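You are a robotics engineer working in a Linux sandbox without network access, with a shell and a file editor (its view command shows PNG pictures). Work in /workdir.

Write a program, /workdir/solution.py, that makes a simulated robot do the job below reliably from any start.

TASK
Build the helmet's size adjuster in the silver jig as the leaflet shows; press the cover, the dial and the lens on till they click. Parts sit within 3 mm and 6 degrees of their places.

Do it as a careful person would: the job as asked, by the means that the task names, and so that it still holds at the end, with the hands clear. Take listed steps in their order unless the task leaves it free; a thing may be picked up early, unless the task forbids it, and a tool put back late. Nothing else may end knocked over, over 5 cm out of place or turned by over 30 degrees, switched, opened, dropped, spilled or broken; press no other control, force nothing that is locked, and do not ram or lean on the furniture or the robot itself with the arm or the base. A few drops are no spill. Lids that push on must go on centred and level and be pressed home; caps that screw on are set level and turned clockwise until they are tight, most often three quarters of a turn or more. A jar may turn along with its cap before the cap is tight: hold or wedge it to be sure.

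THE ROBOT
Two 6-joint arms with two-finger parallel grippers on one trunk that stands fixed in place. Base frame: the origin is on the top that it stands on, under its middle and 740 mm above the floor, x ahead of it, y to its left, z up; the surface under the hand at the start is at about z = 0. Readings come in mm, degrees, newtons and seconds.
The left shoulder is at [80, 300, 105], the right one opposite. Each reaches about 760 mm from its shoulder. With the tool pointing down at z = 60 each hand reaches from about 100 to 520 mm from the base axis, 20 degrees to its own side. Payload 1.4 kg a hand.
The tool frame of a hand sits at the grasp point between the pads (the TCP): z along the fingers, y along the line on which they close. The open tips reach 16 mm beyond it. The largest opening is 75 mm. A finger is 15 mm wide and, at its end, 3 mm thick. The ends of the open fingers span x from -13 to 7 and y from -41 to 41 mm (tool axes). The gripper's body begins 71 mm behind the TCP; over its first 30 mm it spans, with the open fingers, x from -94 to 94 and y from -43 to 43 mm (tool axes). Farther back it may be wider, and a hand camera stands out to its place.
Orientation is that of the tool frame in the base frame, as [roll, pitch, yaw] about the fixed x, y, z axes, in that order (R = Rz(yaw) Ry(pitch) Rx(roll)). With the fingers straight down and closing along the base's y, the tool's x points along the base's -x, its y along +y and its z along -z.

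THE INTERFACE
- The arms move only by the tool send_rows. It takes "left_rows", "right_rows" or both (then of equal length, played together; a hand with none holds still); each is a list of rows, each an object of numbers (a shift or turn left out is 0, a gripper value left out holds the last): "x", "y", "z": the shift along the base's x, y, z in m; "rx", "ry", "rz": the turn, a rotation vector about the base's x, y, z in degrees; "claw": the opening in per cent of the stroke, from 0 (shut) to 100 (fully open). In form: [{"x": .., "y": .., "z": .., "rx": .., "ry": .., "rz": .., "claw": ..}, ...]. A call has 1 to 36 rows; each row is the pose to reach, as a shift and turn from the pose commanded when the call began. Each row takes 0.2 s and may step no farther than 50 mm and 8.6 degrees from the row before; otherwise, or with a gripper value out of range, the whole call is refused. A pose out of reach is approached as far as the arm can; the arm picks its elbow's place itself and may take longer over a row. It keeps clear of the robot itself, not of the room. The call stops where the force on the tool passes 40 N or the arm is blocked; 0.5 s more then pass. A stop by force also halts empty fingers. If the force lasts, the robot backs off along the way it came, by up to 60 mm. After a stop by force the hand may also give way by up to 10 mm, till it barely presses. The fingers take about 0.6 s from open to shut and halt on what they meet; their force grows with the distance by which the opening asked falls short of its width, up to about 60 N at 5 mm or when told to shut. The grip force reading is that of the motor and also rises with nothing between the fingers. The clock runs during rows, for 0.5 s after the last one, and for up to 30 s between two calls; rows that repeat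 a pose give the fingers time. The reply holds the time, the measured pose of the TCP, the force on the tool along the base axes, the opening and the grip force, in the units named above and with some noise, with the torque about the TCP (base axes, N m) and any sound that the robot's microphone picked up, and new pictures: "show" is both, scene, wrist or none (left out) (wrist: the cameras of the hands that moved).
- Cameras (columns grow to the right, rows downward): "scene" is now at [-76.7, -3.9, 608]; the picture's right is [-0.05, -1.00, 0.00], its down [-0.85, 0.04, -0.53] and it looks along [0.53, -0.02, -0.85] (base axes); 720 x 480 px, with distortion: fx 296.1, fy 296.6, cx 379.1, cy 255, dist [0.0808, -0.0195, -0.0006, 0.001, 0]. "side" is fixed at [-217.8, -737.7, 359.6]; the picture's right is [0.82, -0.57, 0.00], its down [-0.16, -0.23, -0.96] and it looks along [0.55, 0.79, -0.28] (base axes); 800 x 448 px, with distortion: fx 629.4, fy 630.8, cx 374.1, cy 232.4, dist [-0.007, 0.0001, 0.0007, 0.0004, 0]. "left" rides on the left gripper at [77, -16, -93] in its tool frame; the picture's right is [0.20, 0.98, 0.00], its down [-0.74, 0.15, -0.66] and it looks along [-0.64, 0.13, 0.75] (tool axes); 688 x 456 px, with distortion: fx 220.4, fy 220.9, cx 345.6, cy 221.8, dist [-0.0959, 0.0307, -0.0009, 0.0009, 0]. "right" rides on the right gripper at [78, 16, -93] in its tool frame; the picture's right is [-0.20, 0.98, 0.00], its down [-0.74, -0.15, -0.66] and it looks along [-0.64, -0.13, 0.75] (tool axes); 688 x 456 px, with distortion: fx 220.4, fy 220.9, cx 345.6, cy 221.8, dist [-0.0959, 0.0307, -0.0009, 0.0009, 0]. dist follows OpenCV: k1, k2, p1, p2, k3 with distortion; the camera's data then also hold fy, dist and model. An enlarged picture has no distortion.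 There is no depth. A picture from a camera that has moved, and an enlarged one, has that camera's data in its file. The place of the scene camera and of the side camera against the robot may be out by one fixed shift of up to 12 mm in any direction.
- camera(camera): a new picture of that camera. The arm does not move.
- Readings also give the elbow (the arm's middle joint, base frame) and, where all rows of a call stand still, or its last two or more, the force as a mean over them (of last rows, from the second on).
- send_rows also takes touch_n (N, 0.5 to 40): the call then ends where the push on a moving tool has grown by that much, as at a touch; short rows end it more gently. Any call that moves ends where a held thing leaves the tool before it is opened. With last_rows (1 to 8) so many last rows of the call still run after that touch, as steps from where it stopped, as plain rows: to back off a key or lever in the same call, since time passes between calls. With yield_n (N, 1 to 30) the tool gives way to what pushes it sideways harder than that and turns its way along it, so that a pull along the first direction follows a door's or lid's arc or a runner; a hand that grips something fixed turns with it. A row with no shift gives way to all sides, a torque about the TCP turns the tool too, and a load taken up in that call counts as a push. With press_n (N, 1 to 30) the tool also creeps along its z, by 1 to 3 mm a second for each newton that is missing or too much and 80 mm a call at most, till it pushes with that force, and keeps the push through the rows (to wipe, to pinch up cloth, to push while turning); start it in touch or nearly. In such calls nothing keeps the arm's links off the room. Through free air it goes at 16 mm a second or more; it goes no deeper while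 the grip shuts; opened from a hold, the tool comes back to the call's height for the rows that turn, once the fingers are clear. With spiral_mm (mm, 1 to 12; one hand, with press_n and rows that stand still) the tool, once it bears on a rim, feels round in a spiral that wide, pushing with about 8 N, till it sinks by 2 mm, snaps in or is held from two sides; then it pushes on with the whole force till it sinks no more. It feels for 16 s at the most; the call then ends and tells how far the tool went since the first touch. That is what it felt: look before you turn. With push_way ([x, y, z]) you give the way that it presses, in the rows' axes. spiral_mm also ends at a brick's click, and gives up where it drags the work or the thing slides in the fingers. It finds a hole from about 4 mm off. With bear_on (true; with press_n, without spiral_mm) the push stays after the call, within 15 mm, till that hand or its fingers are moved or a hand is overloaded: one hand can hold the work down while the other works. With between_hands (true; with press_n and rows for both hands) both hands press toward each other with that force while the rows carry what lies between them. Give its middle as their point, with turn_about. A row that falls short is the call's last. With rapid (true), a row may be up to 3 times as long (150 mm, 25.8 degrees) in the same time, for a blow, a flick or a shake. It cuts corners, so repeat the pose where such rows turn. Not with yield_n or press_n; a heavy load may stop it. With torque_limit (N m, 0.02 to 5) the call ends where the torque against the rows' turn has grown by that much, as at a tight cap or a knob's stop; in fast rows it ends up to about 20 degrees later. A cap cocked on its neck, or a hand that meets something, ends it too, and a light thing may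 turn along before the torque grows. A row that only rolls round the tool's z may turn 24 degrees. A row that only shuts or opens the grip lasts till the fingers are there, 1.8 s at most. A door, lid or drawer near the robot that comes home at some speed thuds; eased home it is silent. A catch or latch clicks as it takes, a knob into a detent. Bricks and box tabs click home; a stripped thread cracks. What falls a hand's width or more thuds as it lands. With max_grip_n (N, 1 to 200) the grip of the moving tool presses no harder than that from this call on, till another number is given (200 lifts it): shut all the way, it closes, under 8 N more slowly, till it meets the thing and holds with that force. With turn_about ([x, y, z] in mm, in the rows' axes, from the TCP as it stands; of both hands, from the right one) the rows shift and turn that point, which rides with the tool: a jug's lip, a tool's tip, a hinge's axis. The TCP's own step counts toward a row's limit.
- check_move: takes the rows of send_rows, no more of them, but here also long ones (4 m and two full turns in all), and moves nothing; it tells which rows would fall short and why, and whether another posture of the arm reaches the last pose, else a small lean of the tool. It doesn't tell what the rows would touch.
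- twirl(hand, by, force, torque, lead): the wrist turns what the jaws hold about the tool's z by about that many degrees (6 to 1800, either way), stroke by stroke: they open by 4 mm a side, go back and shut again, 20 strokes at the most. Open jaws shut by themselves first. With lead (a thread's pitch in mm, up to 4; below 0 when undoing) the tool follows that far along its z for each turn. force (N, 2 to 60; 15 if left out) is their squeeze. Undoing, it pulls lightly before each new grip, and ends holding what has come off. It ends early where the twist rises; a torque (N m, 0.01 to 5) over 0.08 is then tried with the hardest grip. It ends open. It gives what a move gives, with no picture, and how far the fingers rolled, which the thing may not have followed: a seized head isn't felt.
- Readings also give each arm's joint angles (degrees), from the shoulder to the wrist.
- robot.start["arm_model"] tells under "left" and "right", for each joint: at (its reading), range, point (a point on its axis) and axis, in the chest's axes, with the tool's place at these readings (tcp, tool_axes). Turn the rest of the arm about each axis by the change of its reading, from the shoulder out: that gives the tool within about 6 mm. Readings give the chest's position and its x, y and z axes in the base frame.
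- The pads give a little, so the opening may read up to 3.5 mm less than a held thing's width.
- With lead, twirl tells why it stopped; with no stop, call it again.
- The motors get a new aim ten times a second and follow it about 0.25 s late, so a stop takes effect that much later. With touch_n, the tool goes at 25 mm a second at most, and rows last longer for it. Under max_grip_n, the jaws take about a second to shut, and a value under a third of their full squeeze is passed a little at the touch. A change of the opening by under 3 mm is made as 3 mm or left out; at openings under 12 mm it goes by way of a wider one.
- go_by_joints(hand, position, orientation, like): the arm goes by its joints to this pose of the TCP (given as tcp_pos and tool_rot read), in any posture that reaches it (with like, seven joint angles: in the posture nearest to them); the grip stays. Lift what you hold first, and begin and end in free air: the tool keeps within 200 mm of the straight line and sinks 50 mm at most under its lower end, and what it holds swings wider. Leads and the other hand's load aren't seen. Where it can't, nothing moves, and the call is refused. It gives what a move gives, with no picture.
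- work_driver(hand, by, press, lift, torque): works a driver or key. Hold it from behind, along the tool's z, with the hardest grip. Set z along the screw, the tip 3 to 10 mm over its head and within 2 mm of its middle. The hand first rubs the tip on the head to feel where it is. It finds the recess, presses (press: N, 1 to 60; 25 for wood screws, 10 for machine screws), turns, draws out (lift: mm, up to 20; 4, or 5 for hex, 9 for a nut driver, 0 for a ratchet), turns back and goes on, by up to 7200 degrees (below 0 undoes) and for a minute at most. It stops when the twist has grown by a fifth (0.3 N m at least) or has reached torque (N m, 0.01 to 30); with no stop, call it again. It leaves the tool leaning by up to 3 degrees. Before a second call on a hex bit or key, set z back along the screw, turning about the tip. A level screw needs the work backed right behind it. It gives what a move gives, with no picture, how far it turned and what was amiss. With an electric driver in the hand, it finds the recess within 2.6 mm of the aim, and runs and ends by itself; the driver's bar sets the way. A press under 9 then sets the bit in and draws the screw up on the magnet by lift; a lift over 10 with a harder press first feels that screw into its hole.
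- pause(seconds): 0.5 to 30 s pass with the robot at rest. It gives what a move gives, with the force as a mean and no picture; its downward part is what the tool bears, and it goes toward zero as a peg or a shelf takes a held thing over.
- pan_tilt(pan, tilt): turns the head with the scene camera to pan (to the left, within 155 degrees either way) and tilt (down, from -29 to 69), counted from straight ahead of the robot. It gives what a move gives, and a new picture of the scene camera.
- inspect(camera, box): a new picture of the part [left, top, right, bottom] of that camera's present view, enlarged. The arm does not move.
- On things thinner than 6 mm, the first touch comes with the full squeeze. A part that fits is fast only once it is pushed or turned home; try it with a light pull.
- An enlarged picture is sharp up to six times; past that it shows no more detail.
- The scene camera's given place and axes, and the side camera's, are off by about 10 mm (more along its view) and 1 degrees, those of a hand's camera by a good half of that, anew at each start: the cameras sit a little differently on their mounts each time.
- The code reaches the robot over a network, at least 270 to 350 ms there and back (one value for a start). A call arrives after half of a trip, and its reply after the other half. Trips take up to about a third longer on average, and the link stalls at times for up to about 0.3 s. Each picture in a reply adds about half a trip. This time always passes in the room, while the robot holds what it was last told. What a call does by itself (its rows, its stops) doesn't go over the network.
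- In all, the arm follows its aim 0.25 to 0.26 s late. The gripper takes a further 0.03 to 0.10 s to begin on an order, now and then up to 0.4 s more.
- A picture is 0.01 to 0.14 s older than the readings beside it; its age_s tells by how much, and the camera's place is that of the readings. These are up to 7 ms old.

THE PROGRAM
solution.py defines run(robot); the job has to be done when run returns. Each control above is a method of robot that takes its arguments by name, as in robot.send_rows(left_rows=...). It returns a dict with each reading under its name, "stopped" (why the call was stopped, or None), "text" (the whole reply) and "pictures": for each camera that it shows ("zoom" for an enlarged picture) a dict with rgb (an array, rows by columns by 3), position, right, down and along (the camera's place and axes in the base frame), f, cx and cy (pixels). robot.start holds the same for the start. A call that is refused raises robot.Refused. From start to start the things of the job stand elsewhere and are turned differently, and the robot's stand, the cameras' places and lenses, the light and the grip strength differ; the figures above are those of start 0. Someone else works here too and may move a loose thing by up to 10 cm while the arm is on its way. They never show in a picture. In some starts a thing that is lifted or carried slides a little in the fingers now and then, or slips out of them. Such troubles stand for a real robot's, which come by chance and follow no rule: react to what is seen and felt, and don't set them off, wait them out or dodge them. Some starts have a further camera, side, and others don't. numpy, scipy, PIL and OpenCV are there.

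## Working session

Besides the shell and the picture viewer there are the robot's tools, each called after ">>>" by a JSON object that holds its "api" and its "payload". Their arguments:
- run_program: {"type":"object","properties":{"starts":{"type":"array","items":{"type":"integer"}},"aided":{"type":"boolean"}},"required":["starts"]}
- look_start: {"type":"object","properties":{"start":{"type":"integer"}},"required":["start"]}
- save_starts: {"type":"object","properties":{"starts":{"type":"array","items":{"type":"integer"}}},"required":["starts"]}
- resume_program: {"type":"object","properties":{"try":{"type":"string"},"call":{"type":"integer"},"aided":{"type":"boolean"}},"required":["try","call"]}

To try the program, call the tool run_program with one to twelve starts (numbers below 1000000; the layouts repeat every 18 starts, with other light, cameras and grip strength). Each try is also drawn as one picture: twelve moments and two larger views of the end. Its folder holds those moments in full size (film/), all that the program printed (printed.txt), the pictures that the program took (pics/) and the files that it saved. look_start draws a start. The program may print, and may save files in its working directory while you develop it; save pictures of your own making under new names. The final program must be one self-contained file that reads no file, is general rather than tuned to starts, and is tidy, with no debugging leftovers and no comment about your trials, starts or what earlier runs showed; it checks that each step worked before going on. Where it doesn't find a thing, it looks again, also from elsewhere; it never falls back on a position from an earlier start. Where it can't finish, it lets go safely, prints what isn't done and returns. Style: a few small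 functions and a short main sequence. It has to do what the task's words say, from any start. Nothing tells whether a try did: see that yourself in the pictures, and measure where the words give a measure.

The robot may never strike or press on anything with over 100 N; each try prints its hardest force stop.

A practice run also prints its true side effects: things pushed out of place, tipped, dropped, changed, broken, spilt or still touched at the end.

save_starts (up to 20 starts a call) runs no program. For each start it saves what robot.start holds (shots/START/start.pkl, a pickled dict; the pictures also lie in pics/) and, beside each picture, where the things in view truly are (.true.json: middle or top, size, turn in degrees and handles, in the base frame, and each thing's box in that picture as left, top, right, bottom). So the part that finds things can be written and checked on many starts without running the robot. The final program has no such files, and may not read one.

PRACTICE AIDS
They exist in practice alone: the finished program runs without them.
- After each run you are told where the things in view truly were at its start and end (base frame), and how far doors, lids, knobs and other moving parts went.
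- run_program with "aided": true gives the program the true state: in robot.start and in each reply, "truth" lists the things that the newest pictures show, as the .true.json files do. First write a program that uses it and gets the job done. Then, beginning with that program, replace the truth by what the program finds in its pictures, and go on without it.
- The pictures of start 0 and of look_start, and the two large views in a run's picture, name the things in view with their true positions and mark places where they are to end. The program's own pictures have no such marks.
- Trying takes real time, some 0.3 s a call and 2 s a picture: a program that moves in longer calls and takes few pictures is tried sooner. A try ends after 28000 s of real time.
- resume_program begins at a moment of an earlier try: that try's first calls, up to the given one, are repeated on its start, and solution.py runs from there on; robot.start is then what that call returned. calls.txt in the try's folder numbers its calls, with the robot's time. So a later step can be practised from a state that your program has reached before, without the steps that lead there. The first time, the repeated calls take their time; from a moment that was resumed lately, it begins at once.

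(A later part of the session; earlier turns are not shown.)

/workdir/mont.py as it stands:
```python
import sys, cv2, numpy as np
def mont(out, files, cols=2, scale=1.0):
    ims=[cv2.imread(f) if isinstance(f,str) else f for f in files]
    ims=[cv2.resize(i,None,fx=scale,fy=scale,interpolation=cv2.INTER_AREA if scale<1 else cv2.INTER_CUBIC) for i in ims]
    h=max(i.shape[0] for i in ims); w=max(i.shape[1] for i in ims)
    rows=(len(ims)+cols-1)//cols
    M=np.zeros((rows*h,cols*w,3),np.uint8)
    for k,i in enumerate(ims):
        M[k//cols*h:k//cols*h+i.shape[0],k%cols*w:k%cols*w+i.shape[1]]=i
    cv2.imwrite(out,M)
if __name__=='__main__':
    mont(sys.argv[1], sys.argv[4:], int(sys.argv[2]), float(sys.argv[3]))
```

```bash
cd /workdir && cat src/b_vision.py src/e_find.py
```

```text
# ---------------------------------------------------------------- shapes and their fit to pictures

MAP_BORDER = 100
LEVEL = (np.eye(3),)


class Shape:
    """The sharp edges of a thing, and the convex solids that it is made of."""

    def __init__(self, spacing=1.0):
        self.spacing = spacing
        self.points, self.tangents = np.zeros((0, 3)), np.zeros((0, 3))
        self.limbs, self.solids = [], []

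    def add(self, points, tangents):
        self.points = np.vstack([self.points, points])
        self.tangents = np.vstack([self.tangents, np.broadcast_to(tangents, points.shape)])

    def line(self, *corners):
        for a, b in zip(np.array(corners[:-1], float), np.array(corners[1:], float)):
            n = max(1, int(norm(b - a) / self.spacing + 0.37))
            self.add(a + np.outer((np.arange(n) + 1) / (n + 1), b - a), unit(b - a))

    def loop(self, corners):
        self.line(*corners, corners[0])

    def circle(self, r, z, x=0.0, y=0.0):
        a = np.linspace(0, 2 * np.pi, 8 * int(r / self.spacing + 1.37), endpoint=False)
        self.add(np.c_[x + r * np.cos(a), y + r * np.sin(a), z + 0 * a], np.c_[-np.sin(a), np.cos(a), 0 * a])

    def teeth(self, count, root, tip, levels):
        a, r = np.linspace(0, 2 * np.pi, 2 * count, endpoint=False), np.tile([root, tip], count)
        for z in levels:
            self.loop(list(np.c_[r * np.cos(a), r * np.sin(a), z + 0 * a]))

    def solid(self, corners):
        corners = np.array(corners, float)
        faces = np.unique(ConvexHull(corners).equations.round(5), axis=0)
        self.solids.append((faces[:, :3], -faces[:, 3], corners))

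    def stack(self, *loops, edges=True):
        """A convex solid through level outlines, given from the bottom up."""
        self.solid(np.vstack(loops))
        if edges:
            for corners in loops:
                self.loop(corners)
            for column in zip(*loops):
                self.line(*column)

    def drum(self, r, bottom, top, x=0.0, y=0.0, limb=True):
        """An upright cylinder; its outline depends on the viewpoint."""
        a = np.linspace(0, 2 * np.pi, 20, endpoint=False)
        self.solid(np.vstack([np.c_[x + r * np.cos(a), y + r * np.sin(a), z + 0 * a] for z in (bottom, top)]))
        if limb:
            self.limbs.append((x, y, r, bottom, top))

    def beam(self, a, b, r):
        ball = r * unit(np.array(list(itertools.product((-1.0, 0, 1), repeat=3))))
        self.solid(np.r_[a + ball, b + ball])

    def pin(self, r, bottom, top, x=0.0, chamfer=1.25):
        self.drum(r, bottom, top - chamfer, x)
        self.circle(r, top - chamfer, x)
        self.circle(r - chamfer, top, x)

    def bored_top(self, r, bore, z, chamfer):
        """The edges of a ring-shaped top face with both rims chamfered."""
        for radius, level in (r, z - chamfer), (r - chamfer, z), (bore + chamfer, z), (bore, z - chamfer):
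            self.circle(radius, level)

    def outline(self, eye):
        """Points and tangents of all edges, for an eye given in the shape's own frame."""
        points, tangents = [self.points], [self.tangents]
        for x, y, r, bottom, top in self.limbs:
            spread = math.acos(min(1.0, r / math.hypot(eye[0] - x, eye[1] - y)))
            z = np.linspace(bottom, top, int((top - bottom) / self.spacing + 2.37))[1:-1]
            for a in math.atan2(eye[1] - y, eye[0] - x) + np.array([-spread, spread]):
                points.append(np.c_[x + r * math.cos(a) + 0 * z, y + r * math.sin(a) + 0 * z, z])
                tangents.append(np.tile([0.0, 0.0, 1.0], (len(z), 1)))
        return np.vstack(points), np.vstack(tangents)

    def hides(self, points, eye, grow):
        hidden = np.zeros(len(points), bool)
        for normals, offsets, _ in self.solids:
            along = (eye - points) @ normals.T
            t = (offsets + grow - points @ normals.T) / np.where(np.abs(along) < 1e-9, 1e-9, along)
            enter = np.where(along < -1e-9, t, 0).max(axis=1)
            hidden |= np.maximum(enter, 0) < np.where(along > -1e-9, t, 1).min(axis=1)
        return hidden

    def distance(self, points):
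        """About how far points lie outside the shape (below 0 inside)."""
        return np.min([(points @ normals.T - offsets).max(axis=-1) for normals, offsets, _ in self.solids], axis=0)

    def corners(self):
        return np.vstack([corners for _, _, corners in self.solids])


def rect(x0, x1, y0, y1, z, inset=0.0):
    (x0, x1), (y0, y1) = sorted((x0, x1)), sorted((y0, y1))
    return [(x0 + inset, y0 + inset, z), (x1 - inset, y0 + inset, z),
            (x1 - inset, y1 - inset, z), (x0 + inset, y1 - inset, z)]


class View:
    """An undistorted picture, its camera's pose, and the (shape, pose, margin) of what may hide things in it."""

    def __init__(self, picture, T, screens=()):
        self.rgb, self.T, self.screens = picture["rgb"], T, list(screens)
        self.f, self.centre = picture["f"], np.array([picture["cx"], picture["cy"]])
        mix = np.array([[1 / 3, 1, 0.5], [1 / 3, -1, 0.5], [1 / 3, 0, -1]], np.float32)
        self.image = cv2.GaussianBlur(13 * np.float32(self.rgb) ** 0.6 @ mix, (0, 0), 0.8)
        self.size = np.array(self.rgb.shape[1::-1])
        self.grain = float(np.median(np.linalg.norm(self.image[::4, 2::4] - self.image[::4, :-2:4], axis=2))) / 2

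    def project(self, points):
        c = apply(inv(self.T), points)
        return c[:, :2] / np.maximum(c[:, 2:], 1.0) * self.f + self.centre, c

    def rays(self, pixels):
        flat = (np.atleast_2d(pixels) - self.centre) / self.f
        return unit(np.c_[flat, np.ones(len(flat))] @ self.T[:3, :3].T)

    def on_level(self, pixels, z):
        rays = self.rays(pixels)
        return self.T[:3, 3] + rays * np.abs((z - self.T[2, 3]) / (rays[:, 2:] + 1e-9))

    def contains(self, pixels, border=3):
        return ((pixels >= border) & (pixels < self.size - border)).all(axis=1)

    def visible(self, shape, T, most=10000):
        """The edge points and tangents of a shape that show in the picture, in the shape's frame."""
        eye = self.T[:3, 3]
        points, tangents = shape.outline(apply(inv(T), eye))
        keep = np.flatnonzero(self.contains(self.project(apply(T, points))[0]))
        keep = keep[::len(keep) // most + 1]
        for other, place, grow in [(shape, T, -0.08)] + self.screens:
            to_other = inv(place)
            keep = keep[~other.hides(apply(to_other @ T, points[keep]), apply(to_other, eye), grow)]
        return points[keep], tangents[keep]

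    def edge_frames(self, points, tangents):
        """Pixels and unit normals of edge points, and the pixels that each moves across its edge per mm."""
        pixels, c = self.project(points)
        along = unit(self.project(points + 0.1 * tangents)[0] - pixels)
        normals = np.c_[-along[:, 1], along[:, 0]]
        slope = np.c_[normals, -(normals * c[:, :2]).sum(axis=1) / c[:, 2]] * self.f / c[:, 2:]
        return pixels, normals, slope @ self.T[:3, :3].T

    def edges_across(self, pixels, normals, reach):
        """Offsets and strengths (0 to 1) of the picture's edges along each normal."""
        steps = np.arange(-reach - 2, reach + 3, dtype=np.float32)
        along = np.c_[normals[:, 1], -normals[:, 0]]
        profile = 0
        for side in (-1.5, 0, 1.5):
            at = ((pixels + side * along)[:, None] + steps[:, None] * normals[:, None]).astype(np.float32)
            profile = profile + cv2.remap(self.image, at[..., 0], at[..., 1], cv2.INTER_LINEAR,
                                          borderMode=cv2.BORDER_REPLICATE) / 3
        slope = np.linalg.norm(profile[:, 2:] - profile[:, :-2], axis=2) / 2
        before, g, after = slope[:, :-2], slope[:, 1:-1], slope[:, 2:]
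        offsets = steps[2:-2] + np.clip(0.5 * (before - after) / np.minimum(before + after - 2 * g, -1e-6), -0.5, 0.5)
        strength = g ** 2 / (g ** 2 + (0.6 + 2 * self.grain) ** 2)
        rival = cv2.dilate(g, np.ones((1, 11), np.uint8))
        return offsets, strength * np.sqrt(g / (rival + 1e-6)) * ((g >= before) & (g > after))

    def match(self, points, tangents, spread):
        """For each edge point: how far the picture's edge lies from it, how sure that is, and its slope."""
        pixels, normals, slope = self.edge_frames(points, tangents)
        offsets, strength = self.edges_across(pixels, normals, int(2.5 * spread + 2))
        likely = strength * np.exp(-0.5 * (offsets / spread) ** 2)
        total = likely.sum(axis=1)
        return (likely * offsets).sum(axis=1) / (total + 1e-9), total / (total + 0.3), slope, likely.max(axis=1)

    def slide(self, shape, T, reach, rise=0.0):
        """T shifted across the view, by up to about reach mm and rise mm in height, to where most of its edges show;
        and the evidence for it."""
        points, tangents = self.visible(shape, T, 500)
        if len(points) < 10:
            return T, 0.0
        pixels, normals, _ = self.edge_frames(apply(T, points), tangents @ T[:3, :3].T)
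        middle = apply(T, points.mean(axis=0))
        pixel, c = self.project(middle[None])
        r = min(int(reach * self.f / c[0, 2] / 2) + 1, MAP_BORDER)
        kinds = np.round(np.arctan2(normals[:, 1], normals[:, 0]) / np.pi * len(self.maps)).astype(int) % len(self.maps)
        distinct = np.unique((pixels // 4) @ (1e2, 1e6) + kinds, return_index=True)[1]
        sums = np.zeros((2, 2 * r + 1, 2 * r + 1), np.float32)
        lengthwise = np.abs(tangents[distinct, 0]) > 0.7
        for group, k, (u, v) in zip(lengthwise, kinds[distinct], (pixels[distinct] / 2).astype(int) + MAP_BORDER - r):
            sums[int(group)] += self.maps[k, v:v + 2 * r + 1, u:u + 2 * r + 1]
        sums -= 0.08 * np.bincount(lengthwise, minlength=2)[:, None, None]
        votes = 2 * np.sqrt(sums.clip(0.1).prod(axis=0))
        v, u = np.unravel_index(votes.argmax(), votes.shape)
        step = 2 * np.array([u - r, v - r])
        level = middle[2] + np.clip(self.T[2, :2] @ step * c[0, 2] / self.f, -rise, rise)
        shift = self.on_level(pixel + step, level)[0] - middle
        return moved(T, shift), votes.max() * c[0, 2] / self.f

    def maps(self):
        maps = edge_maps(cv2.resize(self.image, None, fx=0.5, fy=0.5, interpolation=cv2.INTER_AREA), 1 + 2 * self.grain)
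        return np.pad(maps, ((0, 0), (MAP_BORDER, MAP_BORDER), (MAP_BORDER, MAP_BORDER)))


def edge_maps(image, faint, kinds=12):
    """For each direction, how clearly an edge with that normal passes near each pixel (about 0 to 1)."""
    gx, gy = cv2.Sobel(image, -1, 1, 0, scale=1 / 8), cv2.Sobel(image, -1, 0, 1, scale=1 / 8)
    xx, yy, xy = (gx * gx).sum(axis=2), (gy * gy).sum(axis=2), (gx * gy).sum(axis=2)
    power, angle = xx + yy, 0.5 * np.arctan2(2 * xy, xx - yy)
    strength = power / (power + faint ** 2 + 0.7 * cv2.blur(power, (7, 7)))
    maps = [cv2.dilate(strength * np.cos(angle - k * np.pi / kinds) ** 12, np.ones((2, 2), np.uint8))
            for k in range(kinds)]
    return np.array([m - 0.6 * cv2.blur(m, (15, 15)) for m in (cv2.GaussianBlur(m, (0, 0), 0.7) for m in maps)])


def fit(shape, views, T, doubt, spreads=(6, 4, 3, 2, 1.5, 1, 1), prior=None):
    """Fit a pose to the edges in the views. doubt: how far (mm, degrees) it may be from the prior, along and about
    its own axes. Returns the pose and the share of the visible edges that the pictures confirm."""
    prior = T if prior is None else prior
    axes = np.kron(np.eye(2), prior[:3, :3])
    stiffness = axes @ np.diag(1 / np.square(doubt, dtype=float)) @ axes.T
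    share = 0.0
    for k, spread in enumerate(spreads):
        if k % 3 == 0:
            seen = [(view,) + view.visible(shape, T) for view in views]
            seen = [item for item in seen if len(item[1]) > 5]
            if not seen:
                return T, 0.0
        for _ in range(3):
            H, b, support = stiffness.copy(), stiffness @ gap(T, prior), []
            for view, points, tangents in seen:
                arms = points @ T[:3, :3].T
                offsets, weights, slope, best = view.match(arms + T[:3, 3], tangents @ T[:3, :3].T, spread)
                J = np.c_[slope, np.radians(np.cross(arms, slope))]
                weights = weights * min(1.0, 200 / len(points)) / spread ** 2
                H += J.T @ (J * weights[:, None])
                b += J.T @ (weights * offsets)
                support.append(best)
            T = moved(T, np.linalg.solve(H, b))
            share = float(np.concatenate(support).mean())
    return T, share


def locate(shape, view, T, reach, doubt, turn=0.0, leans=LEVEL):
    """Like fit, but for a thing that may lie up to reach mm and turn degrees away from T, and lean in other ways."""
    sight, middle = T[:3, 3] - view.T[:3, 3], shape.points.mean(axis=0)
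    turns = [lean @ rot("z", a) for lean in leans for a in spaced(turn, min(3, 200 / np.abs(shape.points).max()))]
    starts = [view.slide(shape, moved(T @ pose(R, middle - R @ middle), unit(sight) * depth), reach, 3 * doubt[2])
              for depth in spaced(3 * doubt[2], norm(sight) / 120 + 3) for R in turns]
    starts.sort(key=SECOND, reverse=True)
    return max((fit(shape, [view], view.slide(shape, S, 2)[0], doubt) for S, _ in starts[:4]), key=SECOND)


# ---------------------------------------------------------------- finding things in a picture of the bench

LEANING = LEVEL + tuple(rot(rot("z", a)[0], 22) for a in range(0, 360, 45))
PROPPED = (tuple(rot("y", pitch) for pitch in (0, 6, -6, 12, -12, 17, -17))
           + tuple(rot("y", pitch) @ rot("x", roll) for pitch in (0, 8, -8) for roll in (22, -22, 48, -48)))
TOPPLED = LEVEL + tuple(rot("z", a) @ rot("y", 92) for a in range(0, 360, 15))


@dataclass(eq=False)
class Thing:
    name: str
    shape: Shape
    colour: tuple = None  # least and greatest hue, saturation and brightness, against the bench top
    edge: float = 0.0     # it shows a straight edge at least this long (0: it is round)
    rests: tuple = LEVEL  # the ways in which it may lie
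    pose: np.ndarray = None
    clarity: float = 0.0  # how well it showed there; from 1 on there is little doubt
    misses: list = field(default_factory=list)  # places where a closer look didn't find it

    def distance(self, points):
        return self.shape.distance(apply(inv(self.pose), points))

    def missed_at(self, T):
        return sum(norm(T[:2, 3] - place[:2]) < 15 for place in self.misses)

    def extent(self, T, margin):
        return around(apply(T, self.shape.corners()), margin)


class Search:
    """Finds things in a view, one after the other; the edges of those found no longer count for the rest."""

    def __init__(self, view, masks):
        self.view, self.masks = view, masks
        self.claimed = np.zeros(view.rgb.shape[:2], np.uint8)
        grid = np.mgrid[:view.size[0]:12, :view.size[1]:12].reshape(2, -1).T
        bench = grid[self.in_range(view.on_level(grid, 0))]
        white = np.median(view.rgb[bench[:, 1], bench[:, 0]], axis=0)
        self.hsv = cv2.cvtColor(cv2.GaussianBlur(np.float32(view.rgb / white), (0, 0), 1), cv2.COLOR_RGB2HSV)
        self.scale = view.f / np.median(view.project(view.on_level(bench, 0))[1][:, 2])
        grey = np.uint8(np.clip(view.rgb.mean(axis=2) / white.mean() * 160, 0, 255))
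        self.segments = cv2.createLineSegmentDetector(cv2.LSD_REFINE_STD, 0.8, 0.6, 0.8).detect(grey)[0]

    def in_sight(self, points):
        eye = self.view.T[:3, 3]
        return ~np.any([shape.hides(apply(inv(T), points + (0, 0, 6)), apply(inv(T), eye), grow)
                        for shape, T, grow in self.masks], axis=0)

    def in_range(self, points):
        return (points[:, 0] > -30) & (points[:, 0] < 670) & (np.abs(points[:, 1]) < 600) & self.in_sight(points)

    def at(self, image, pixels):
        u, v = np.clip(pixels, 0, self.view.size - 1).astype(int).T
        return image[v, u]

    def claim(self, thing):
        points = apply(thing.pose, self.view.visible(thing.shape, thing.pose)[0])
        for pixel in self.view.project(points)[0].astype(int):
            cv2.circle(self.claimed, pixel, 3, 1, -1)
        for _, _, corners in thing.shape.solids:
            hull = cv2.convexHull(np.int32(self.view.project(apply(thing.pose, corners))[0]))
            cv2.polylines(self.claimed, [hull], True, 1, 5)
        rows, columns = np.nonzero(self.claimed)
        self.view.maps[:, rows // 2 + MAP_BORDER, columns // 2 + MAP_BORDER] = 0

    def likeness(self, thing):
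        """For each pixel, the share of its surroundings that has the thing's colour, or else has edges."""
        if thing.colour is None:
            image = cv2.resize(self.view.maps.max(axis=0)[MAP_BORDER:-MAP_BORDER, MAP_BORDER:-MAP_BORDER],
                               self.view.size)
        else:
            hue, low, high = self.hsv[..., 0], *np.reshape(thing.colour, (3, 2)).T
            image = ((hue - low[0]) % 360 <= high[0] - low[0]) & cv2.inRange(self.hsv[..., 1:], low[1:], high[1:]) > 0
        return cv2.GaussianBlur(np.float32(image), (0, 0), 6 * self.scale)

    def spot_guesses(self, thing, likeness):
        spots = likeness - cv2.blur(likeness, (int(60 * self.scale),) * 2)
        peaks = np.argwhere((spots == cv2.dilate(spots, np.ones((15, 15), np.uint8))) & (spots > 0.04))[:, ::-1]
        peaks = peaks[self.in_range(self.view.on_level(peaks, 5))]
        for pixel in peaks[np.argsort(-self.at(spots, peaks))[:8 if thing.colour else 50]]:
            for R in thing.rests:
                yield pixel, R

    def edge_guesses(self, thing):
        for ends in np.reshape(self.segments, (-1, 2, 2)):
            a, b = self.view.on_level(ends, 5)
            if norm(a - b) < thing.edge or not self.in_range((a + b)[None] / 2)[0]:
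                continue
            if self.at(self.claimed, np.linspace(*ends, 10)).mean() > 0.7:
                continue
            nx, ny, nz = np.cross(*self.view.rays(ends))
            for R, sense in itertools.product(thing.rests, (-1, 1)):
                swing = math.acos(np.clip(-nz * R[2, 0] / R[0, 0] / math.hypot(nx, ny), -1, 1))
                yield ends.mean(axis=0), rot("z", math.degrees(math.atan2(ny, nx) + sense * swing)) @ R

    def set_down(self, shape, T, supports):
        """T moved along the line of sight to the lowest place where the shape sinks into nothing."""
        sight, points = T[:3, 3] - self.view.T[:3, 3], apply(T, np.r_[shape.points[::3], shape.points[::3] + (0, 0, 2)])
        lifts = np.arange(0, 30, 0.5) - apply(T, shape.corners())[:, 2].min()
        near = [thing for thing in supports if thing.distance(points).min() < 30]
        for step in np.outer(lifts, sight / sight[2]):
            if all(thing.distance(points + step).min() > -1 for thing in near):
                break
        return moved(T, step)

    def find(self, thing, supports):
        """How clearly the picture shows a thing, and its most likely pose (or None)."""
        view, shape, likeness = self.view, thing.shape, self.likeness(thing)
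        middle, corners = shape.points.mean(axis=0), shape.corners()

        def weighed(T, within):
            T, evidence = view.slide(shape, T, within)
            centre = apply(T, middle[None])
            tint = min(1, self.at(likeness, view.project(centre)[0])[0] / 0.15) if thing.colour else 1
            facing = min(1, T[:3, 2] @ unit(view.T[:3, 3] - centre[0]) / 0.5) if thing.edge else 1
            odds = (1 if tilt_of(T) < 18 else 0.9) * 0.7 ** thing.missed_at(T)
            return evidence * tint * facing * odds * self.in_range(centre)[0], T

        rough, reach = [], np.abs(corners).max() - thing.edge / 2 + 5 if thing.edge else 6 + 0.6 * corners.max()
        for pixel, R in self.edge_guesses(thing) if thing.edge else self.spot_guesses(thing, likeness):
            T = pose(R, view.on_level(pixel, (R @ middle)[2] - (corners @ R[2]).min())[0] - R @ middle)
            rough.append(weighed(T, reach))
        fits, tried = [(0.35, None)], []
        for _, T in sorted(rough, key=FIRST, reverse=True):
            if len(tried) < 12 and all(norm(gap(T, other)) > 4 for other in tried):
                tried.append(T)
                tilt, rise = (5, 8) if thing.rests is PROPPED else (0.3, 0.5) if tilt_of(T) < 1 else (4, 2)
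                for rise, spreads in (rise, (4, 3, 2)), (1, (2, 1.5, 1, 1)):
                    T = view.slide(shape, self.set_down(shape, T, supports), 4)[0]
                    T, share = fit(shape, [view], T, (4, 4, rise, tilt, tilt, 5), spreads)
                if getattr(self, 'verbose', 0): print(thing.name, T[:3, 3], round(yaw_of(T)), round(tilt_of(T)), round(share, 2), round(weighed(T, 0)[0], 1), self.in_sight(apply(T, corners)).mean())  #DEV
                if share > 0.4:
                    shown = self.in_sight(apply(T, corners)).mean()
                    fits.append((weighed(T, 0)[0] * share * shown ** 2 / (1.15 * math.sqrt(corners.max())), T))
        self.fits = sorted(fits, key=lambda found: -found[0])  #DEV
        return max(fits, key=FIRST)


@dataclass(eq=False)
class Part(Thing):
    detail: Shape = None     # its shape for close looks
    seat: np.ndarray = None  # its place in the jig
    turns: tuple = (0,)      # the turns that leave it looking the same
    grip: tuple = None       # where the fingertips take it (x, z), and its width there
    entry: float = 0.0       # this high above its seat it begins to go in
    onto: str = None         # the part that centres it
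    push: tuple = None       # for pressing it till it clicks: the fingers' opening, and the level that they bear on
    fitted: bool = False
    attempts: list = field(default_factory=list)  # arm and tool pose of each pick that hasn't succeeded

    @property
    def round(self):
        return not self.edge


def fixtures():
    return [Thing("robot", stand_shape(), pose=np.eye(4), clarity=math.inf),
            Thing("leaflet", leaflet_shape(), edge=150),
            Thing("jig", jig_shape(), edge=100),
            Thing("rail tray", rail_tray_shape(), (200, 228, 0.11, 0.3, 0.3, 0.85), edge=60),
            Thing("peg tray", peg_tray_shape(), (200, 228, 0.11, 0.3, 0.2, 0.85), edge=60)]


def parts():
    """The parts, in the leaflet's order."""
    def part(name, detail, colour, seat, grip, entry, turns=tuple(range(0, 360, 15)), shape=None, **more):
        return Part(name, shape or detail, colour, detail=detail, seat=upright(seat[:3], seat[3]), turns=turns,
                    grip=grip, entry=entry, **more)

    return [
        part("housing", housing_shape(), (0, 360, 0, 0.15, 0, 0.56), (0, 0, 12, 0), (0, 3, 32.2), 6,
             turns=(0, 180), edge=25),
        part("left band", band_shape(), None, (-50.4, 0, 14.7, 0), (-13.4, 6, 12.1), 10.2,
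             turns=(0,), rests=PROPPED, edge=40),
        part("right band", band_shape(), None, (50.4, 0, 17.3, 180), (-13.4, 6, 12.1), 7.6,
             turns=(0,), rests=PROPPED, edge=40),
        part("pinion", pinion_shape(), None, (0, 0, 14.5, 0), (0, 11, 11.7), 23.5,
             shape=sketch(3, (6.7, 0.8, 7.6), (5.7, 7.6, 23.2)), rests=TOPPLED, onto="housing"),
        part("cover", cover_shape(), (190, 210, 0.22, 1, 0.4, 2), (0, 0, 15.9, 0), (0, 3.5, 38.8), 14.5,
             turns=(0, 180), edge=25, onto="pinion", push=(21, 9.8)),
        part("ratchet ring", ring_shape(), (14, 35, 0.35, 1, 0.4, 2), (0, 0, 25.85, 0), (0, 1.8, 24.4), 12,
             shape=sketch(6.6, (11.6, 0.5, 6.8)), rests=LEANING, onto="pinion"),
        part("spacer", spacer_shape(), (33, 52, 0.35, 1, 0.3, 1.5), (0, 0, 32.85, 0), (0, 1, 19), 5,
             rests=LEANING, onto="pinion"),
        part("dial", dial_shape(), (262, 292, 0.14, 1, 0.3, 2), (0, 0, 26.9, 0), (0, 7, 36), 11,
             onto="ratchet ring", push=(0, 15)),
        part("lamp board", board_shape(), (115, 155, 0.13, 1, 0.3, 2), (0, 0, 41.8, 0), (0, 5, 20.8), 4.2,
             onto="dial"),
        part("lens", lens_shape(), (345, 372, 0.4, 1, 0.4, 2), (0, 0, 45.9, 0), (0, 2.5, 29), 6.7,
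             onto="dial", push=(0, 12))]
```

```bash
cd /workdir && cat lg.sh; cat ov.py; cat src/devlog.py; cat build.py; awk '/== pinion/,0' runs/022_start83/log.txt | cut -c1-170 | head -120
```

```text
# lg.sh RUN from to [grep -v pattern]
cut -c1-400 runs/$1*/log.txt | sed -e 's/leaflet [^;]*; //; s/jig [^;]*; rail tray[^;]*; peg tray[^;]*; //' | sed -n "/$2/,/$3/p" | grep -vE "${4:-XXXX}" | sed -e 's/  */ /g; s/\[ /[/g' | cut -c1-${5:-150}
import sys,glob
from mont import mont
# ov.py run cols scale idx...   -> v/a.png
run=sorted(glob.glob('runs/%s*'%sys.argv[1]))[-1]
fs=[f for i in sys.argv[4:] for f in sorted(glob.glob('%s/ov/%03d*.jpg'%(run,int(i))))]
mont('v/a.png',fs,int(sys.argv[2]),float(sys.argv[3]))


# ==== DEV
import pickle, time, json, os
np.set_printoptions(precision=1, suppress=True, linewidth=200, floatmode='fixed')
COUNT = [0]
def log(*a):
    with open('log.txt', 'a') as f: print(*a, file=f)
def keep(view, tag, items, **kw):
    COUNT[0] += 1; n = COUNT[0]; os.makedirs('ov', exist_ok=True)
    rgb = np.clip(view.rgb, 0, 255).astype(np.uint8)
    flat = lambda s: s.__dict__
    pickle.dump(dict(png=cv2.imencode('.png', rgb)[1], f=view.f, cx=view.centre[0], cy=view.centre[1], T=view.T, tag=tag,
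                     screens=[(flat(s), T, g) for s, T, g in view.screens], **kw), open('ov/%03d.pkl' % n, 'wb'))
    im = rgb[:, :, ::-1].copy()
    for shape, T in items:
        p, t = view.visible(shape, T)
        if len(p) == 0: continue
        best = view.match(apply(T, p), t @ T[:3, :3].T, 1.0)[3]
        for u, b in zip(view.project(apply(T, p))[0], best):
            cv2.circle(im, tuple(int(round(x)) for x in u), 1, (0, 255, 0) if b > .4 else (0, 0, 255), -1)
    cv2.putText(im, '%d %s' % (n, tag), (5, 20), 0, .6, (0, 255, 255), 2)
    cv2.imwrite('ov/%03d.jpg' % n, im)
    return n
def log_fit(tag, view, shape, expected, seen, share):
    n = keep(view, '%s %.2f' % (tag, share), [(shape, seen)], expected=expected, seen=seen, shape=shape.__dict__)
    log('  #%d %s %.2f' % (n, tag, share), gap(expected, seen), 'at', seen[:3, 3], 'tilt %.0f' % tilt_of(seen))
def log_search(bench, view):
    n = keep(view, 'search', [(t.shape, t.pose) for t in bench.things if t.clarity > 0])
    log('  #%d search' % n, '; '.join('%s %.1f' % (t.name, t.clarity) + (' (%.0f,%.0f,%.0f t%.0f)' % (*t.pose[:3, 3], tilt_of(t.pose)) if t.clarity else '') for t in bench.things if t.clarity < 99))
def log_scout(view, part, known, clarity, T):
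    n = keep(view, 'scout %s %.1f' % (part.name, clarity), [(t.shape, t.pose) for t in known] + ([] if T is None else [(part.shape, T)]))
    log('  #%d scout' % n, part.name, '%.1f' % clarity, None if T is None else (T[:3, 3], round(tilt_of(T))))
def log_plan(bench, part, arm, grasp):
    T = part.pose @ grasp
    log('  plan', part.name, arm.side, 'cost %.0f tilt %.0f lean %.0f' % (bench.planner.cost, lean_of(grasp), lean_of(T)), 'room %.1f' % bench.planner.room(arm, T, part, part.grip[2] + GAP)[0], arm.posture(T))
def log_arm(arm, tag, off=None):
    r = arm.reply
    log('    ', tag, '' if off is None else off, 'F', r[arm.side + '_ft_force'], 'open', arm.opening(), *[l[:200] for l in r['text'].split('\n') if not l.startswith(('left', 'right', 'chest', 'head', 'clock', 'stops so'))])

RESUME = None
class Counted:
    """counts calls"""
    def __init__(s, r): s.r, s.n, s.start, s.Refused, s.last = r, 0, r.start, r.Refused, {}
    def __getattr__(s, k):
        f = getattr(s.r, k)
        def g(*a, **kw):
            out = f(*a, **kw); s.n += 1
            if k == 'send_rows':
                side = 'left' if 'left_rows' in kw else 'right'; rows = kw[side + '_rows']; r = rows[-1]
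                step = np.array([1000 * r['x'], 1000 * r['y'], 1000 * r['z'], r['rx'], r['ry'], r['rz']])
                now = pose(Rotation.from_euler('xyz', out[side + '_tool_rot'], degrees=True).as_matrix(), out[side + '_tcp_pos'])
                went = gap(s.last[side], now) if side in s.last else step * 0
                s.last[side] = now
                with open('trace.txt', 'a') as t: print(s.n, side[0], len(rows), 'ask', step, 'went', went, 'at', now[:3, 3], 'F', out[side + '_ft_force'], 'M', out[side + '_wrist_torque'], 'J', out[side + '_joint angles'], 'op', out[side + '_opening'], {a: b for a, b in kw.items() if 'rows' not in a} or '', file=t)
            extra = [l[:160] for l in out.get('text', '').split('\n') if l.startswith('heard') or 'stopped' in l and 'None' not in l]
            if out.get('stopped') or extra: log('      ! call', s.n, k, out.get('stopped'), extra)
            return out
        return g
def snapshot(bench, part):
    robot = bench.arms[0].robot
    strip = lambda r: {k: v for k, v in r.items() if k != 'pictures'}
    st = dict(things={t.name: {k: getattr(t, k) for k in ('pose', 'clarity', 'misses', 'fitted') if hasattr(t, k)} for t in bench.things},
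              arms=[dict(reply=strip(a.reply), error=a.error, oriented=a.oriented, mount=a.mount) for a in bench.arms],
              bench={k: getattr(bench, k) for k in ('scene_error',)}, n=robot.n)
    os.makedirs('ov', exist_ok=True)
    if not os.path.exists('ov/start.pkl'): pickle.dump(bench.start_ if hasattr(bench, 'start_') else dict(robot.start), open('ov/start.pkl', 'wb'))
    pickle.dump(st, open('ov/state%04d.pkl' % robot.n, 'wb')); log('  snapshot call', robot.n)
def resume(robot):
    folder, n = RESUME
    st = pickle.load(open('%s/ov/state%04d.pkl' % (folder, n), 'rb'))
    robot.start = pickle.load(open(folder + '/ov/start.pkl', 'rb')); robot.n = n
    bench = Bench(robot)
    for t in bench.things: t.__dict__.update(st['things'][t.name])
    for a, d in zip(bench.arms, st['arms']): a.__dict__.update(d)
    bench.__dict__.update(st['bench'])
    for part in bench.loose()[:STEPS]:
        log('==', part.name); fit_part(bench, part)
import glob,sys,re
dev='final' not in sys.argv
s=''.join(open(f).read() for f in sorted(glob.glob('/workdir/src/[a-g]_*.py')))
if dev: s+=open('/workdir/src/devlog.py').read()
else: s=''.join(l for l in s.splitlines(True) if not l.rstrip().endswith('#DEV'))
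if 'resume' in sys.argv:
    i=sys.argv.index('resume'); s+='RESUME=(%r,%s); STEPS=%s\n'%(sorted(glob.glob('/workdir/runs/%s*'%sys.argv[i+1]))[-1],sys.argv[i+2],sys.argv[i+3])
compile(s,'solution.py','exec'); open('/workdir/solution.py','w').write(s); print(len(s.splitlines()),'lines', 'dev' if dev else 'final')
== pinion t=283
     go room 50 [ 2.1 -1.7  2.2 -0.3  0.4  0.3] F [1.7, 3.1, -1.4] open 31.0
  stand 0.92 [-23.0   0.8   7.7  -0.1   0.2   0.0]
  #44 search leaflet 5.6 (463,-90,-1 t1); jig 5.1 (290,-90,0 t0); rail tray 5.9 (370,189,-2 t1); peg tray 4.9 (354,-369,0 t0); pinion 1.2 (326,-321,7 t97); cover 5.2 (196
  snapshot call 171
     go room 50 [-2.0  1.3  0.7  0.0  0.1 -1.1] F [-0.4, -0.3, -0.2] open 74.3
  #45 scout pinion 1.2 (array([ 316.7, -331.3,   10.8]), 94)
  #46 pinion rough 0.52 [ 0.5 -0.3 -1.8 -0.6 -3.1  0.2] at [ 317.2 -331.6    9.0] tilt 97
  plan pinion right cost 187 tilt 96 lean 2 room 6.1 [ -6.4 282.2  81.7  -1.3   0.8  10.4]
     go room 28 [ 0.8 -0.8 -0.5 -0.3  0.3  0.6] F [0.4, 0.6, 1.6] open 22.6
  #47 pinion rough 0.67 [ 1.1 -0.6 -4.4 -1.7  4.2 -1.2] at [ 318.3 -332.3    4.6] tilt 93
  #48 pinion fine 0.65 [-0.7  0.0 -0.3 -0.4  0.4  0.1] at [ 317.7 -332.2    4.2] tilt 93
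     grasp [-0.2  0.2 -0.3  0.1 -0.5 -0.2] F [-0.7, 0.3, 0.9] open 22.6
     shut  F [-0.8, 0.0, 1.8] open 12.7
  #49 pinion held 0.69 [ 1.3 -0.0 -1.0 -3.7 -0.3 -1.1] at [ 319.0 -332.7   26.8] tilt 92
  seating inf None
  spot [ 280.0 -330.0    7.8] 51 96
     go room 33 [-0.1 -0.5  3.2  0.2 -0.1  0.2] F [1.1, -0.5, 0.1] open 12.7
     touch [-0.4 -0.4 -4.0  0.2 -0.3 -0.0] F [-1.9, 0.7, 5.7] open 12.7
     open  F [0.2, -0.5, 1.4] open 22.8
  snapshot call 190
     go room 36 [-0.0  0.8  2.9 -0.4 -0.4  0.4] F [-3.0, 0.4, -1.7] open 74.1
  #50 scout pinion 1.9 (array([ 275.5, -334.3,    9.3]), 92)
  #51 pinion rough 0.65 [ 1.7 -0.9 -2.8  0.8 -7.3 -0.9] at [ 277.2 -335.1    6.6] tilt 93
  plan pinion right cost 99 tilt 55 lean 38 room 3.8 [-38.8 312.2  17.2  32.0  22.3 -43.5]
     go room 26 [ 0.9 -0.7  1.6  0.0  0.1  0.1] F [0.6, 0.6, 0.1] open 22.4
  #52 pinion rough 0.57 [-5.2 -2.8  2.4  6.3 -9.7 -2.7] at [ 271.9 -337.9    9.0] tilt 99
  #53 pinion fine 0.53 [-0.4  0.2  0.1  2.0  5.7  1.3] at [ 271.5 -337.7    9.2] tilt 101
     grasp [ 1.8 -8.5 14.5 -0.6 -0.9 -0.8] F [-1.0, -4.6, 9.4] open 22.0
TROUBLE the fingers don't get round the pinion
     go room 32 [ 0.8  1.8 -2.4  0.1 -0.0  0.3] F [0.4, -1.4, -0.1] open 30.4
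  stand 0.92 [-23.0   0.8   7.7  -0.1   0.2   0.0]
  #54 search leaflet 5.6 (463,-90,-1 t1); jig 5.1 (290,-90,0 t0); rail tray 5.9 (370,189,-2 t1); peg tray 4.9 (354,-369,0 t0); pinion 2.4 (287,-326,5 t89); cover 5.3 (196
  snapshot call 210
     go room 62 [-1.9 -2.8  2.0 -0.1 -0.0 -1.0] F [0.9, -0.5, -0.5] open 74.3
  #55 scout pinion 1.9 (array([ 276.9, -334.1,    9.1]), 93)
  #56 pinion rough 0.69 [ 1.4 -0.8 -2.8 -0.5 -6.5 -1.0] at [ 278.3 -334.9    6.4] tilt 92
  plan pinion right cost 122 tilt 55 lean 38 room 4.0 [-42.3 291.5  18.5  25.3  29.0 -35.1]
     go room 31 [-0.1 -0.7  1.4 -0.6 -0.4  1.1] F [0.3, 0.0, 1.2] open 23.2
  #57 pinion rough 0.63 [-7.7 -3.4 -2.3  8.6  7.2  0.1] at [ 270.6 -338.3    4.1] tilt 101
  plan pinion right cost 219 tilt 96 lean 5 room -0.1 [-28.0 244.1  69.9   2.9   4.4 -58.6]
     go room 30 [-0.1  0.9 -0.7  1.0 -0.1 -0.3] F [-0.1, -0.2, -0.1] open 23.2
  #58 pinion rough 0.77 [ 2.4  2.3  1.2 -7.7 -8.6  0.7] at [ 273.1 -336.0    5.4] tilt 93
  #59 pinion fine 0.71 [1.2 0.6 0.9 0.3 0.1 0.1] at [ 274.3 -335.4    6.3] tilt 93
     grasp [ 0.0  0.3 -0.3 -0.6 -0.3 -0.1] F [-0.5, -0.5, 0.2] open 23.2
     shut  F [-0.7, 1.7, 1.9] open 10.3
  #60 pinion held 0.65 [ 0.1 -0.1  0.3  0.7 -3.3 -0.2] at [ 274.2 -334.5   31.8] tilt 94
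  seating inf None
  spot [ 280.0 -300.0    8.4] 50 97
     go room 33 [ 0.9 -0.5  2.7 -0.2 -0.3 -0.3] F [-0.5, 0.4, 0.6] open 10.3
     touch [ 0.1 -0.3 -1.9 -0.2 -0.4 -0.2] F [0.5, -0.2, 5.5] open 10.3
     open  F [0.5, 0.6, -0.2] open 22.2
  snapshot call 230
     go room 33 [ 2.5 -1.0  1.0  0.2 -0.2  0.0] F [-1.0, -0.3, -0.3] open 74.7
  #61 scout pinion 2.1 (array([ 278.8, -299.1,    7.7]), 92)
  #62 pinion rough 0.76 [ 0.7 -0.4 -1.5  2.2 -5.0 -0.2] at [ 279.5 -299.5    6.2] tilt 93
  plan spacer right cost 13 tilt 0 lean 3 room 2.7 [-25.5 369.8  88.7   1.6  -1.9 -20.8]
     go room 25 [ 0.0  0.9  1.9  0.3 -0.1  0.5] F [-1.7, 1.2, -0.2] open 29.8
  #63 spacer rough 0.68 [-14.8 -16.1   0.6   1.3  -1.8   9.1] at [ 341.2 -446.8   11.9] tilt 0
  plan spacer right cost 3 tilt 0 lean 0 room 5.6 [-21.9 348.3  89.9   0.4  -0.0  44.7]
     go room 26 [-1.2 -2.0 -1.6 -0.2  0.3 -0.7] F [0.9, -0.8, 0.4] open 29.8
  #64 spacer rough 0.68 [  2.8   2.7   0.2  -0.5   0.6 -12.0] at [ 344.0 -444.2   12.1] tilt 1
  #65 spacer fine 0.70 [ 0.7  0.0 -0.5  0.1 -0.4 -0.0] at [ 344.7 -444.1   11.6] tilt 1
     grasp [-0.5  0.5  0.4  0.2  0.3 -0.1] F [-0.9, 0.3, -0.3] open 29.8
     shut  F [-1.3, 0.3, -0.2] open 17.7
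  #66 spacer held 0.78 [-0.8  0.5  0.6  0.6  0.7 -0.0] at [ 344.4 -443.9   36.2] tilt 2
  seating 2 None
  spot [ 190.0 -120.0   -0.5] 20 0
     go room 35 [ 0.7  1.8  4.6  0.3 -0.6  0.2] F [0.8, 0.0, 0.3] open 17.7
     touch [ 0.6  0.8  1.9  0.4 -0.6  0.2] F [0.6, 0.5, 2.5] open 17.7
     touch [ 0.6  0.7  1.8  0.4 -0.6  0.2] F [0.9, 1.9, 3.7] open 17.7
     open  F [0.2, 0.6, 1.3] open 29.4
  snapshot call 252
     go room 28 [ 0.2  0.6 -0.7  0.1 -0.1 -0.2] F [0.6, 0.0, -0.7] open 74.5
  #67 scout pinion 2.1 (array([ 279.0, -299.8,    7.6]), 92)
  #68 pinion rough 0.74 [ 1.0 -0.4 -1.6  2.7 -6.0 -0.7] at [ 280.0 -300.2    6.0] tilt 93
  plan pinion right cost 127 tilt 55 lean 38 room -0.2 [-31.2 304.1  17.1  27.7  27.2 -31.3]
     go room 30 [-0.6  0.5  4.0 -0.3 -0.6  0.5] F [-0.2, -0.1, 1.0] open 22.4
  #69 pinion rough 0.60 [-5.4 -3.2 -1.0  7.5  6.0 -0.3] at [ 274.7 -303.4    5.1] tilt 102
  #70 pinion fine 0.08 [-6.6 -2.4 -3.1  0.1 -0.1  0.6] at [ 268.0 -305.8    2.0] tilt 102
TROUBLE the pinion isn't where it was
     go room 32 [ 1.2 -0.6 -0.5  0.2 -0.0  0.1] F [0.1, -3.2, 0.7] open 30.4
  stand 0.92 [-23.0   0.8   7.7  -0.1   0.2   0.0]
  #71 search leaflet 5.6 (463,-90,-1 t1); jig 5.1 (290,-90,0 t0); rail tray 5.9 (370,189,-2 t1); peg tray 4.9 (354,-369,0 t0); pinion 2.8 (231,-244,5 t88); cover 5.2 (196
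  snapshot call 270
     go room 33 [-2.7 -0.2  1.2  0.5 -0.5 -0.3] F [1.9, 1.6, 0.8] open 74.3
  #72 scout pinion 1.6 (array([ 226.4, -243.3,   12.1]), 97)
  #73 pinion rough 0.58 [ 0.2  0.6 -2.4 -1.1  7.6  3.3] at [ 226.6 -242.7    9.6] tilt 101
  plan pinion right cost 190 tilt 96 lean 6 room 4.5 [  2.0 226.8  74.9   6.2   1.8 -49.1]
     go room 31 [-0.6  0.5  0.5  0.3  0.2  0.4] F [0.2, -0.3, 0.6] open 22.8
  #74 pinion rough 0.82 [ -3.7  -6.6  -3.0 -11.8   2.3  -1.1] at [ 222.9 -249.3    6.6] tilt 94
  #75 pinion fine 0.80 [ 0.3  1.1  0.6 -0.2  0.7  0.2] at [ 223.2 -248.3    7.2] tilt 94
     grasp [-0.6  0.1 -0.2 -0.2 -0.2 -0.3] F [0.5, 0.1, 0.0] open 22.8
     shut  F [0.4, -1.8, 0.7] open 10.4
  #76 pinion held 0.69 [ 0.1 -0.4  0.5 -0.4  1.2 -0.0] at [ 222.9 -249.4   33.4] tilt 95
  seating inf None
  spot [ 250.0 -300.0    8.4] 169 97
     go room 37 [ 0.3  0.3  2.3 -0.6 -0.0  0.9] F [0.3, -0.4, 1.5] open 10.4
     touch [ 0.3 -0.4 -1.7 -0.5  0.0  0.6] F [-0.1, 0.4, 4.7] open 10.4
     open  F [-0.3, -0.2, -0.8] open 22.4
  snapshot call 288
     go room 49 [-1.6  0.7 -0.8  0.3 -0.0 -0.1] F [0.1, 0.2, 0.6] open 74.1
  #77 scout pinion 2.5 (array([ 251.2, -299.3,    6.9]), 97)
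  #78 pinion rough 0.81 [ 0.1 -0.5 -1.3 -7.8 10.2  1.2] at [ 251.3 -299.8    5.6] tilt 93
  plan lamp board right cost 2 tilt 0 lean 0 room 7.6 [-32.9 277.6  81.8   0.2   0.0   3.0]
     go room 32 [ 2.4  0.6  6.0 -0.1 -0.4  0.1] F [-1.0, 0.0, 0.8] open 31.4
  #79 lamp board rough 0.74 [-14.0 -15.0  -1.6   0.3   1.1  -4.8] at [ 240.5 -443.5   -1.9] tilt 1
  plan lamp board right cost 2 tilt 0 lean 1 room 5.9 [-37.7 278.5  79.4   1.2  -0.4   2.9]
     go room 33 [ 0.5  1.0 -1.7  0.1 -0.3  0.5] F [1.3, -0.4, 0.7] open 31.4
  #80 lamp board rough 0.70 [-1.2 -0.0 -0.8  0.2  0.0 12.0] at [ 239.2 -443.5   -2.7] tilt 1
  #81 lamp board fine 0.73 [-0.1  0.2  0.5  0.2 -0.2  0.1] at [ 239.2 -443.4   -2.2] tilt 1
     grasp [ 0.6 -0.1  0.4  0.1  0.1 -0.2] F [-0.4, 0.0, 0.4] open 31.4
     shut  F [-0.4, -0.5, 1.9] open 19.4
  #82 lamp board held 0.71 [0.2 0.1 0.8 0.0 0.2 0.0] at [ 238.2 -443.0   23.3] tilt 2
  seating 1 None
  spot [130.0 -90.0  -0.1] 120 0
     go room 31 [ 1.2  1.1  2.7  0.5 -0.2 -0.1] F [0.6, -0.4, 0.7] open 19.4
     touch [-0.4 -0.6  1.7  0.4 -0.3 -0.0] F [0.1, 0.5, 3.4] open 19.4
     open  F [1.0, 0.5, -0.6] open 31.4
  snapshot call 308
```

```bash
cd /workdir && awk '/== pinion/,0' runs/022_start83/log.txt | cut -c1-150 | sed -e 's/  */ /g; s/\[ /[/g' | sed -n '121,300p' | grep -E "plan|grasp|TROUBLE|spot|rough|fine|!" ; python ov.py 022_start83 3 0.6 46 47 51 52 53 57 58 69 70
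```

```text
 #84 pinion rough 0.66 [0.3 0.6 -1.1 -2.6 7.3 0.6] at [253.3 -297.3 9.7] tilt 95
 plan pinion right cost 112 tilt 55 lean 40 room 2.0 [-33.9 284.0 14.3 30.9 27.4 -25.8]
 #85 pinion rough 0.58 [-6.3 -5.3 -2.1 5.6 -0.6 -0.6] at [247.0 -302.6 7.6] tilt 100
 #86 pinion fine 0.53 [-0.6 -0.4 -0.7 1.8 1.3 -0.2] at [246.4 -303.0 6.9] tilt 102
 grasp [4.0 -8.4 12.7 -1.8 -1.2 -0.1] F [0.6, -3.0, 12.8] open 22.4
TROUBLE the fingers don't get round the pinion
 #89 pinion rough 0.76 [0.5 -0.3 -0.2 -2.6 12.2 0.8] at [253.3 -298.2 7.1] tilt 93
 plan pinion right cost 152 tilt 55 lean 38 room -0.3 [-31.6 289.3 17.8 30.8 23.5 -30.7]
 #90 pinion rough 0.54 [-5.5 -4.8 1.8 2.2 10.6 -0.2] at [247.8 -302.9 9.0] tilt 99
 #91 pinion fine 0.52 [-0.5 0.2 0.7 2.5 0.6 -0.4] at [247.2 -302.8 9.6] tilt 101
 grasp [5.4 -9.2 10.6 -1.5 -1.4 -0.3] F [-2.4, -2.4, 11.0] open 22.2
TROUBLE the fingers don't get round the pinion
 #94 pinion rough 0.77 [0.7 -0.3 -0.6 5.7 -11.4 -0.8] at [253.1 -298.8 7.0] tilt 93
 plan pinion right cost 158 tilt 55 lean 40 room 2.6 [-35.4 276.0 15.2 28.0 29.3 -23.0]
 #95 pinion rough 0.60 [-6.2 -4.8 -0.6 7.6 -6.0 -1.1] at [247.0 -303.6 6.4] tilt 98
 #96 pinion fine 0.56 [-0.6 -0.3 1.2 1.5 1.8 0.2] at [246.4 -303.9 7.6] tilt 100
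 grasp [3.0 -9.2 11.0 -1.3 -1.3 -0.2] F [1.1, -3.5, 14.0] open 22.0
TROUBLE the fingers don't get round the pinion
 #99 pinion rough 0.78 [0.3 -0.2 0.2 -2.6 12.8 0.6] at [253.1 -298.6 7.5] tilt 93
 plan pinion right cost 190 tilt 96 lean 4 room 5.3 [-13.5 209.5 82.4 -3.7 -1.2 -56.3]
 #100 pinion rough 0.81 [-3.1 -1.5 -0.5 1.6 -1.2 0.6] at [250.1 -300.1 7.1] tilt 94
 #101 pinion fine 0.76 [0.5 -0.8 -0.7 -0.2 0.4 0.0] at [250.6 -300.9 6.3] tilt 94
 grasp [-0.6 0.1 -0.0 0.2 0.2 -0.0] F [1.0, 1.0, -0.1] open 22.6
 spot [250.0 -330.0 8.2] 163 96
 #104 pinion rough 0.79 [0.1 0.2 2.1 4.3 13.5 -0.2] at [250.4 -329.0 6.2] tilt 93
 plan pinion right cost 98 tilt 55 lean 38 room 4.5 [-43.9 275.7 16.9 29.1 25.7 -33.4]
 #105 pinion rough 0.57 [-4.4 -3.6 1.9 6.6 -4.3 -1.9] at [246.0 -332.5 8.1] tilt 99
 #106 pinion fine 0.56 [-0.5 0.1 0.2 1.9 -1.0 -0.3] at [245.5 -332.5 8.3] tilt 101
 grasp [1.4 -7.9 9.4 -1.3 0.6 0.0] F [-0.2, -3.5, 11.1] open 22.0
TROUBLE the fingers don't get round the pinion
 #109 pinion rough 0.70 [1.5 -0.8 -2.6 -0.4 14.0 0.3] at [253.4 -328.8 7.0] tilt 93
 plan pinion right cost 122 tilt 55 lean 38 room 5.6 [-43.3 277.8 18.2 29.0 25.5 -35.1]
 #110 pinion rough 0.61 [-7.2 -3.6 -0.5 5.2 -7.3 -1.0] at [246.1 -332.4 6.5] tilt 98
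 #111 pinion fine 0.56 [-0.3 -0.2 2.6 2.2 1.3 -0.8] at [245.9 -332.6 9.2] tilt 100
 ! call 412 send_rows stopped in row 2 (right hand): the force on the tool passed its limit at 40 N (the readings are from after the stop); the c
TROUBLE the right arm was stopped (stopped in row 2 (right hand): the force on the tool passed its limit at 40 N (the readings are from after the stop
 #114 pinion rough 0.72 [1.2 -0.7 -2.2 -1.5 14.4 0.3] at [253.1 -328.7 6.8] tilt 93
 plan pinion right cost 147 tilt 55 lean 38 room 5.8 [-42.8 279.4 18.7 29.3 24.7 -35.8]
 #115 pinion rough 0.59 [-6.9 -3.8 -0.0 5.0 6.9 -0.1] at [246.2 -332.5 6.8] tilt 98
 #116 pinion fine 0.53 [-0.1 0.1 2.4 2.6 -1.9 -0.9] at [246.1 -332.5 9.1] tilt 101
 grasp [2.3 -7.6 7.6 -1.1 0.5 -0.2] F [2.2, -3.9, 7.8] open 22.4
TROUBLE the fingers don't get round the pinion
```

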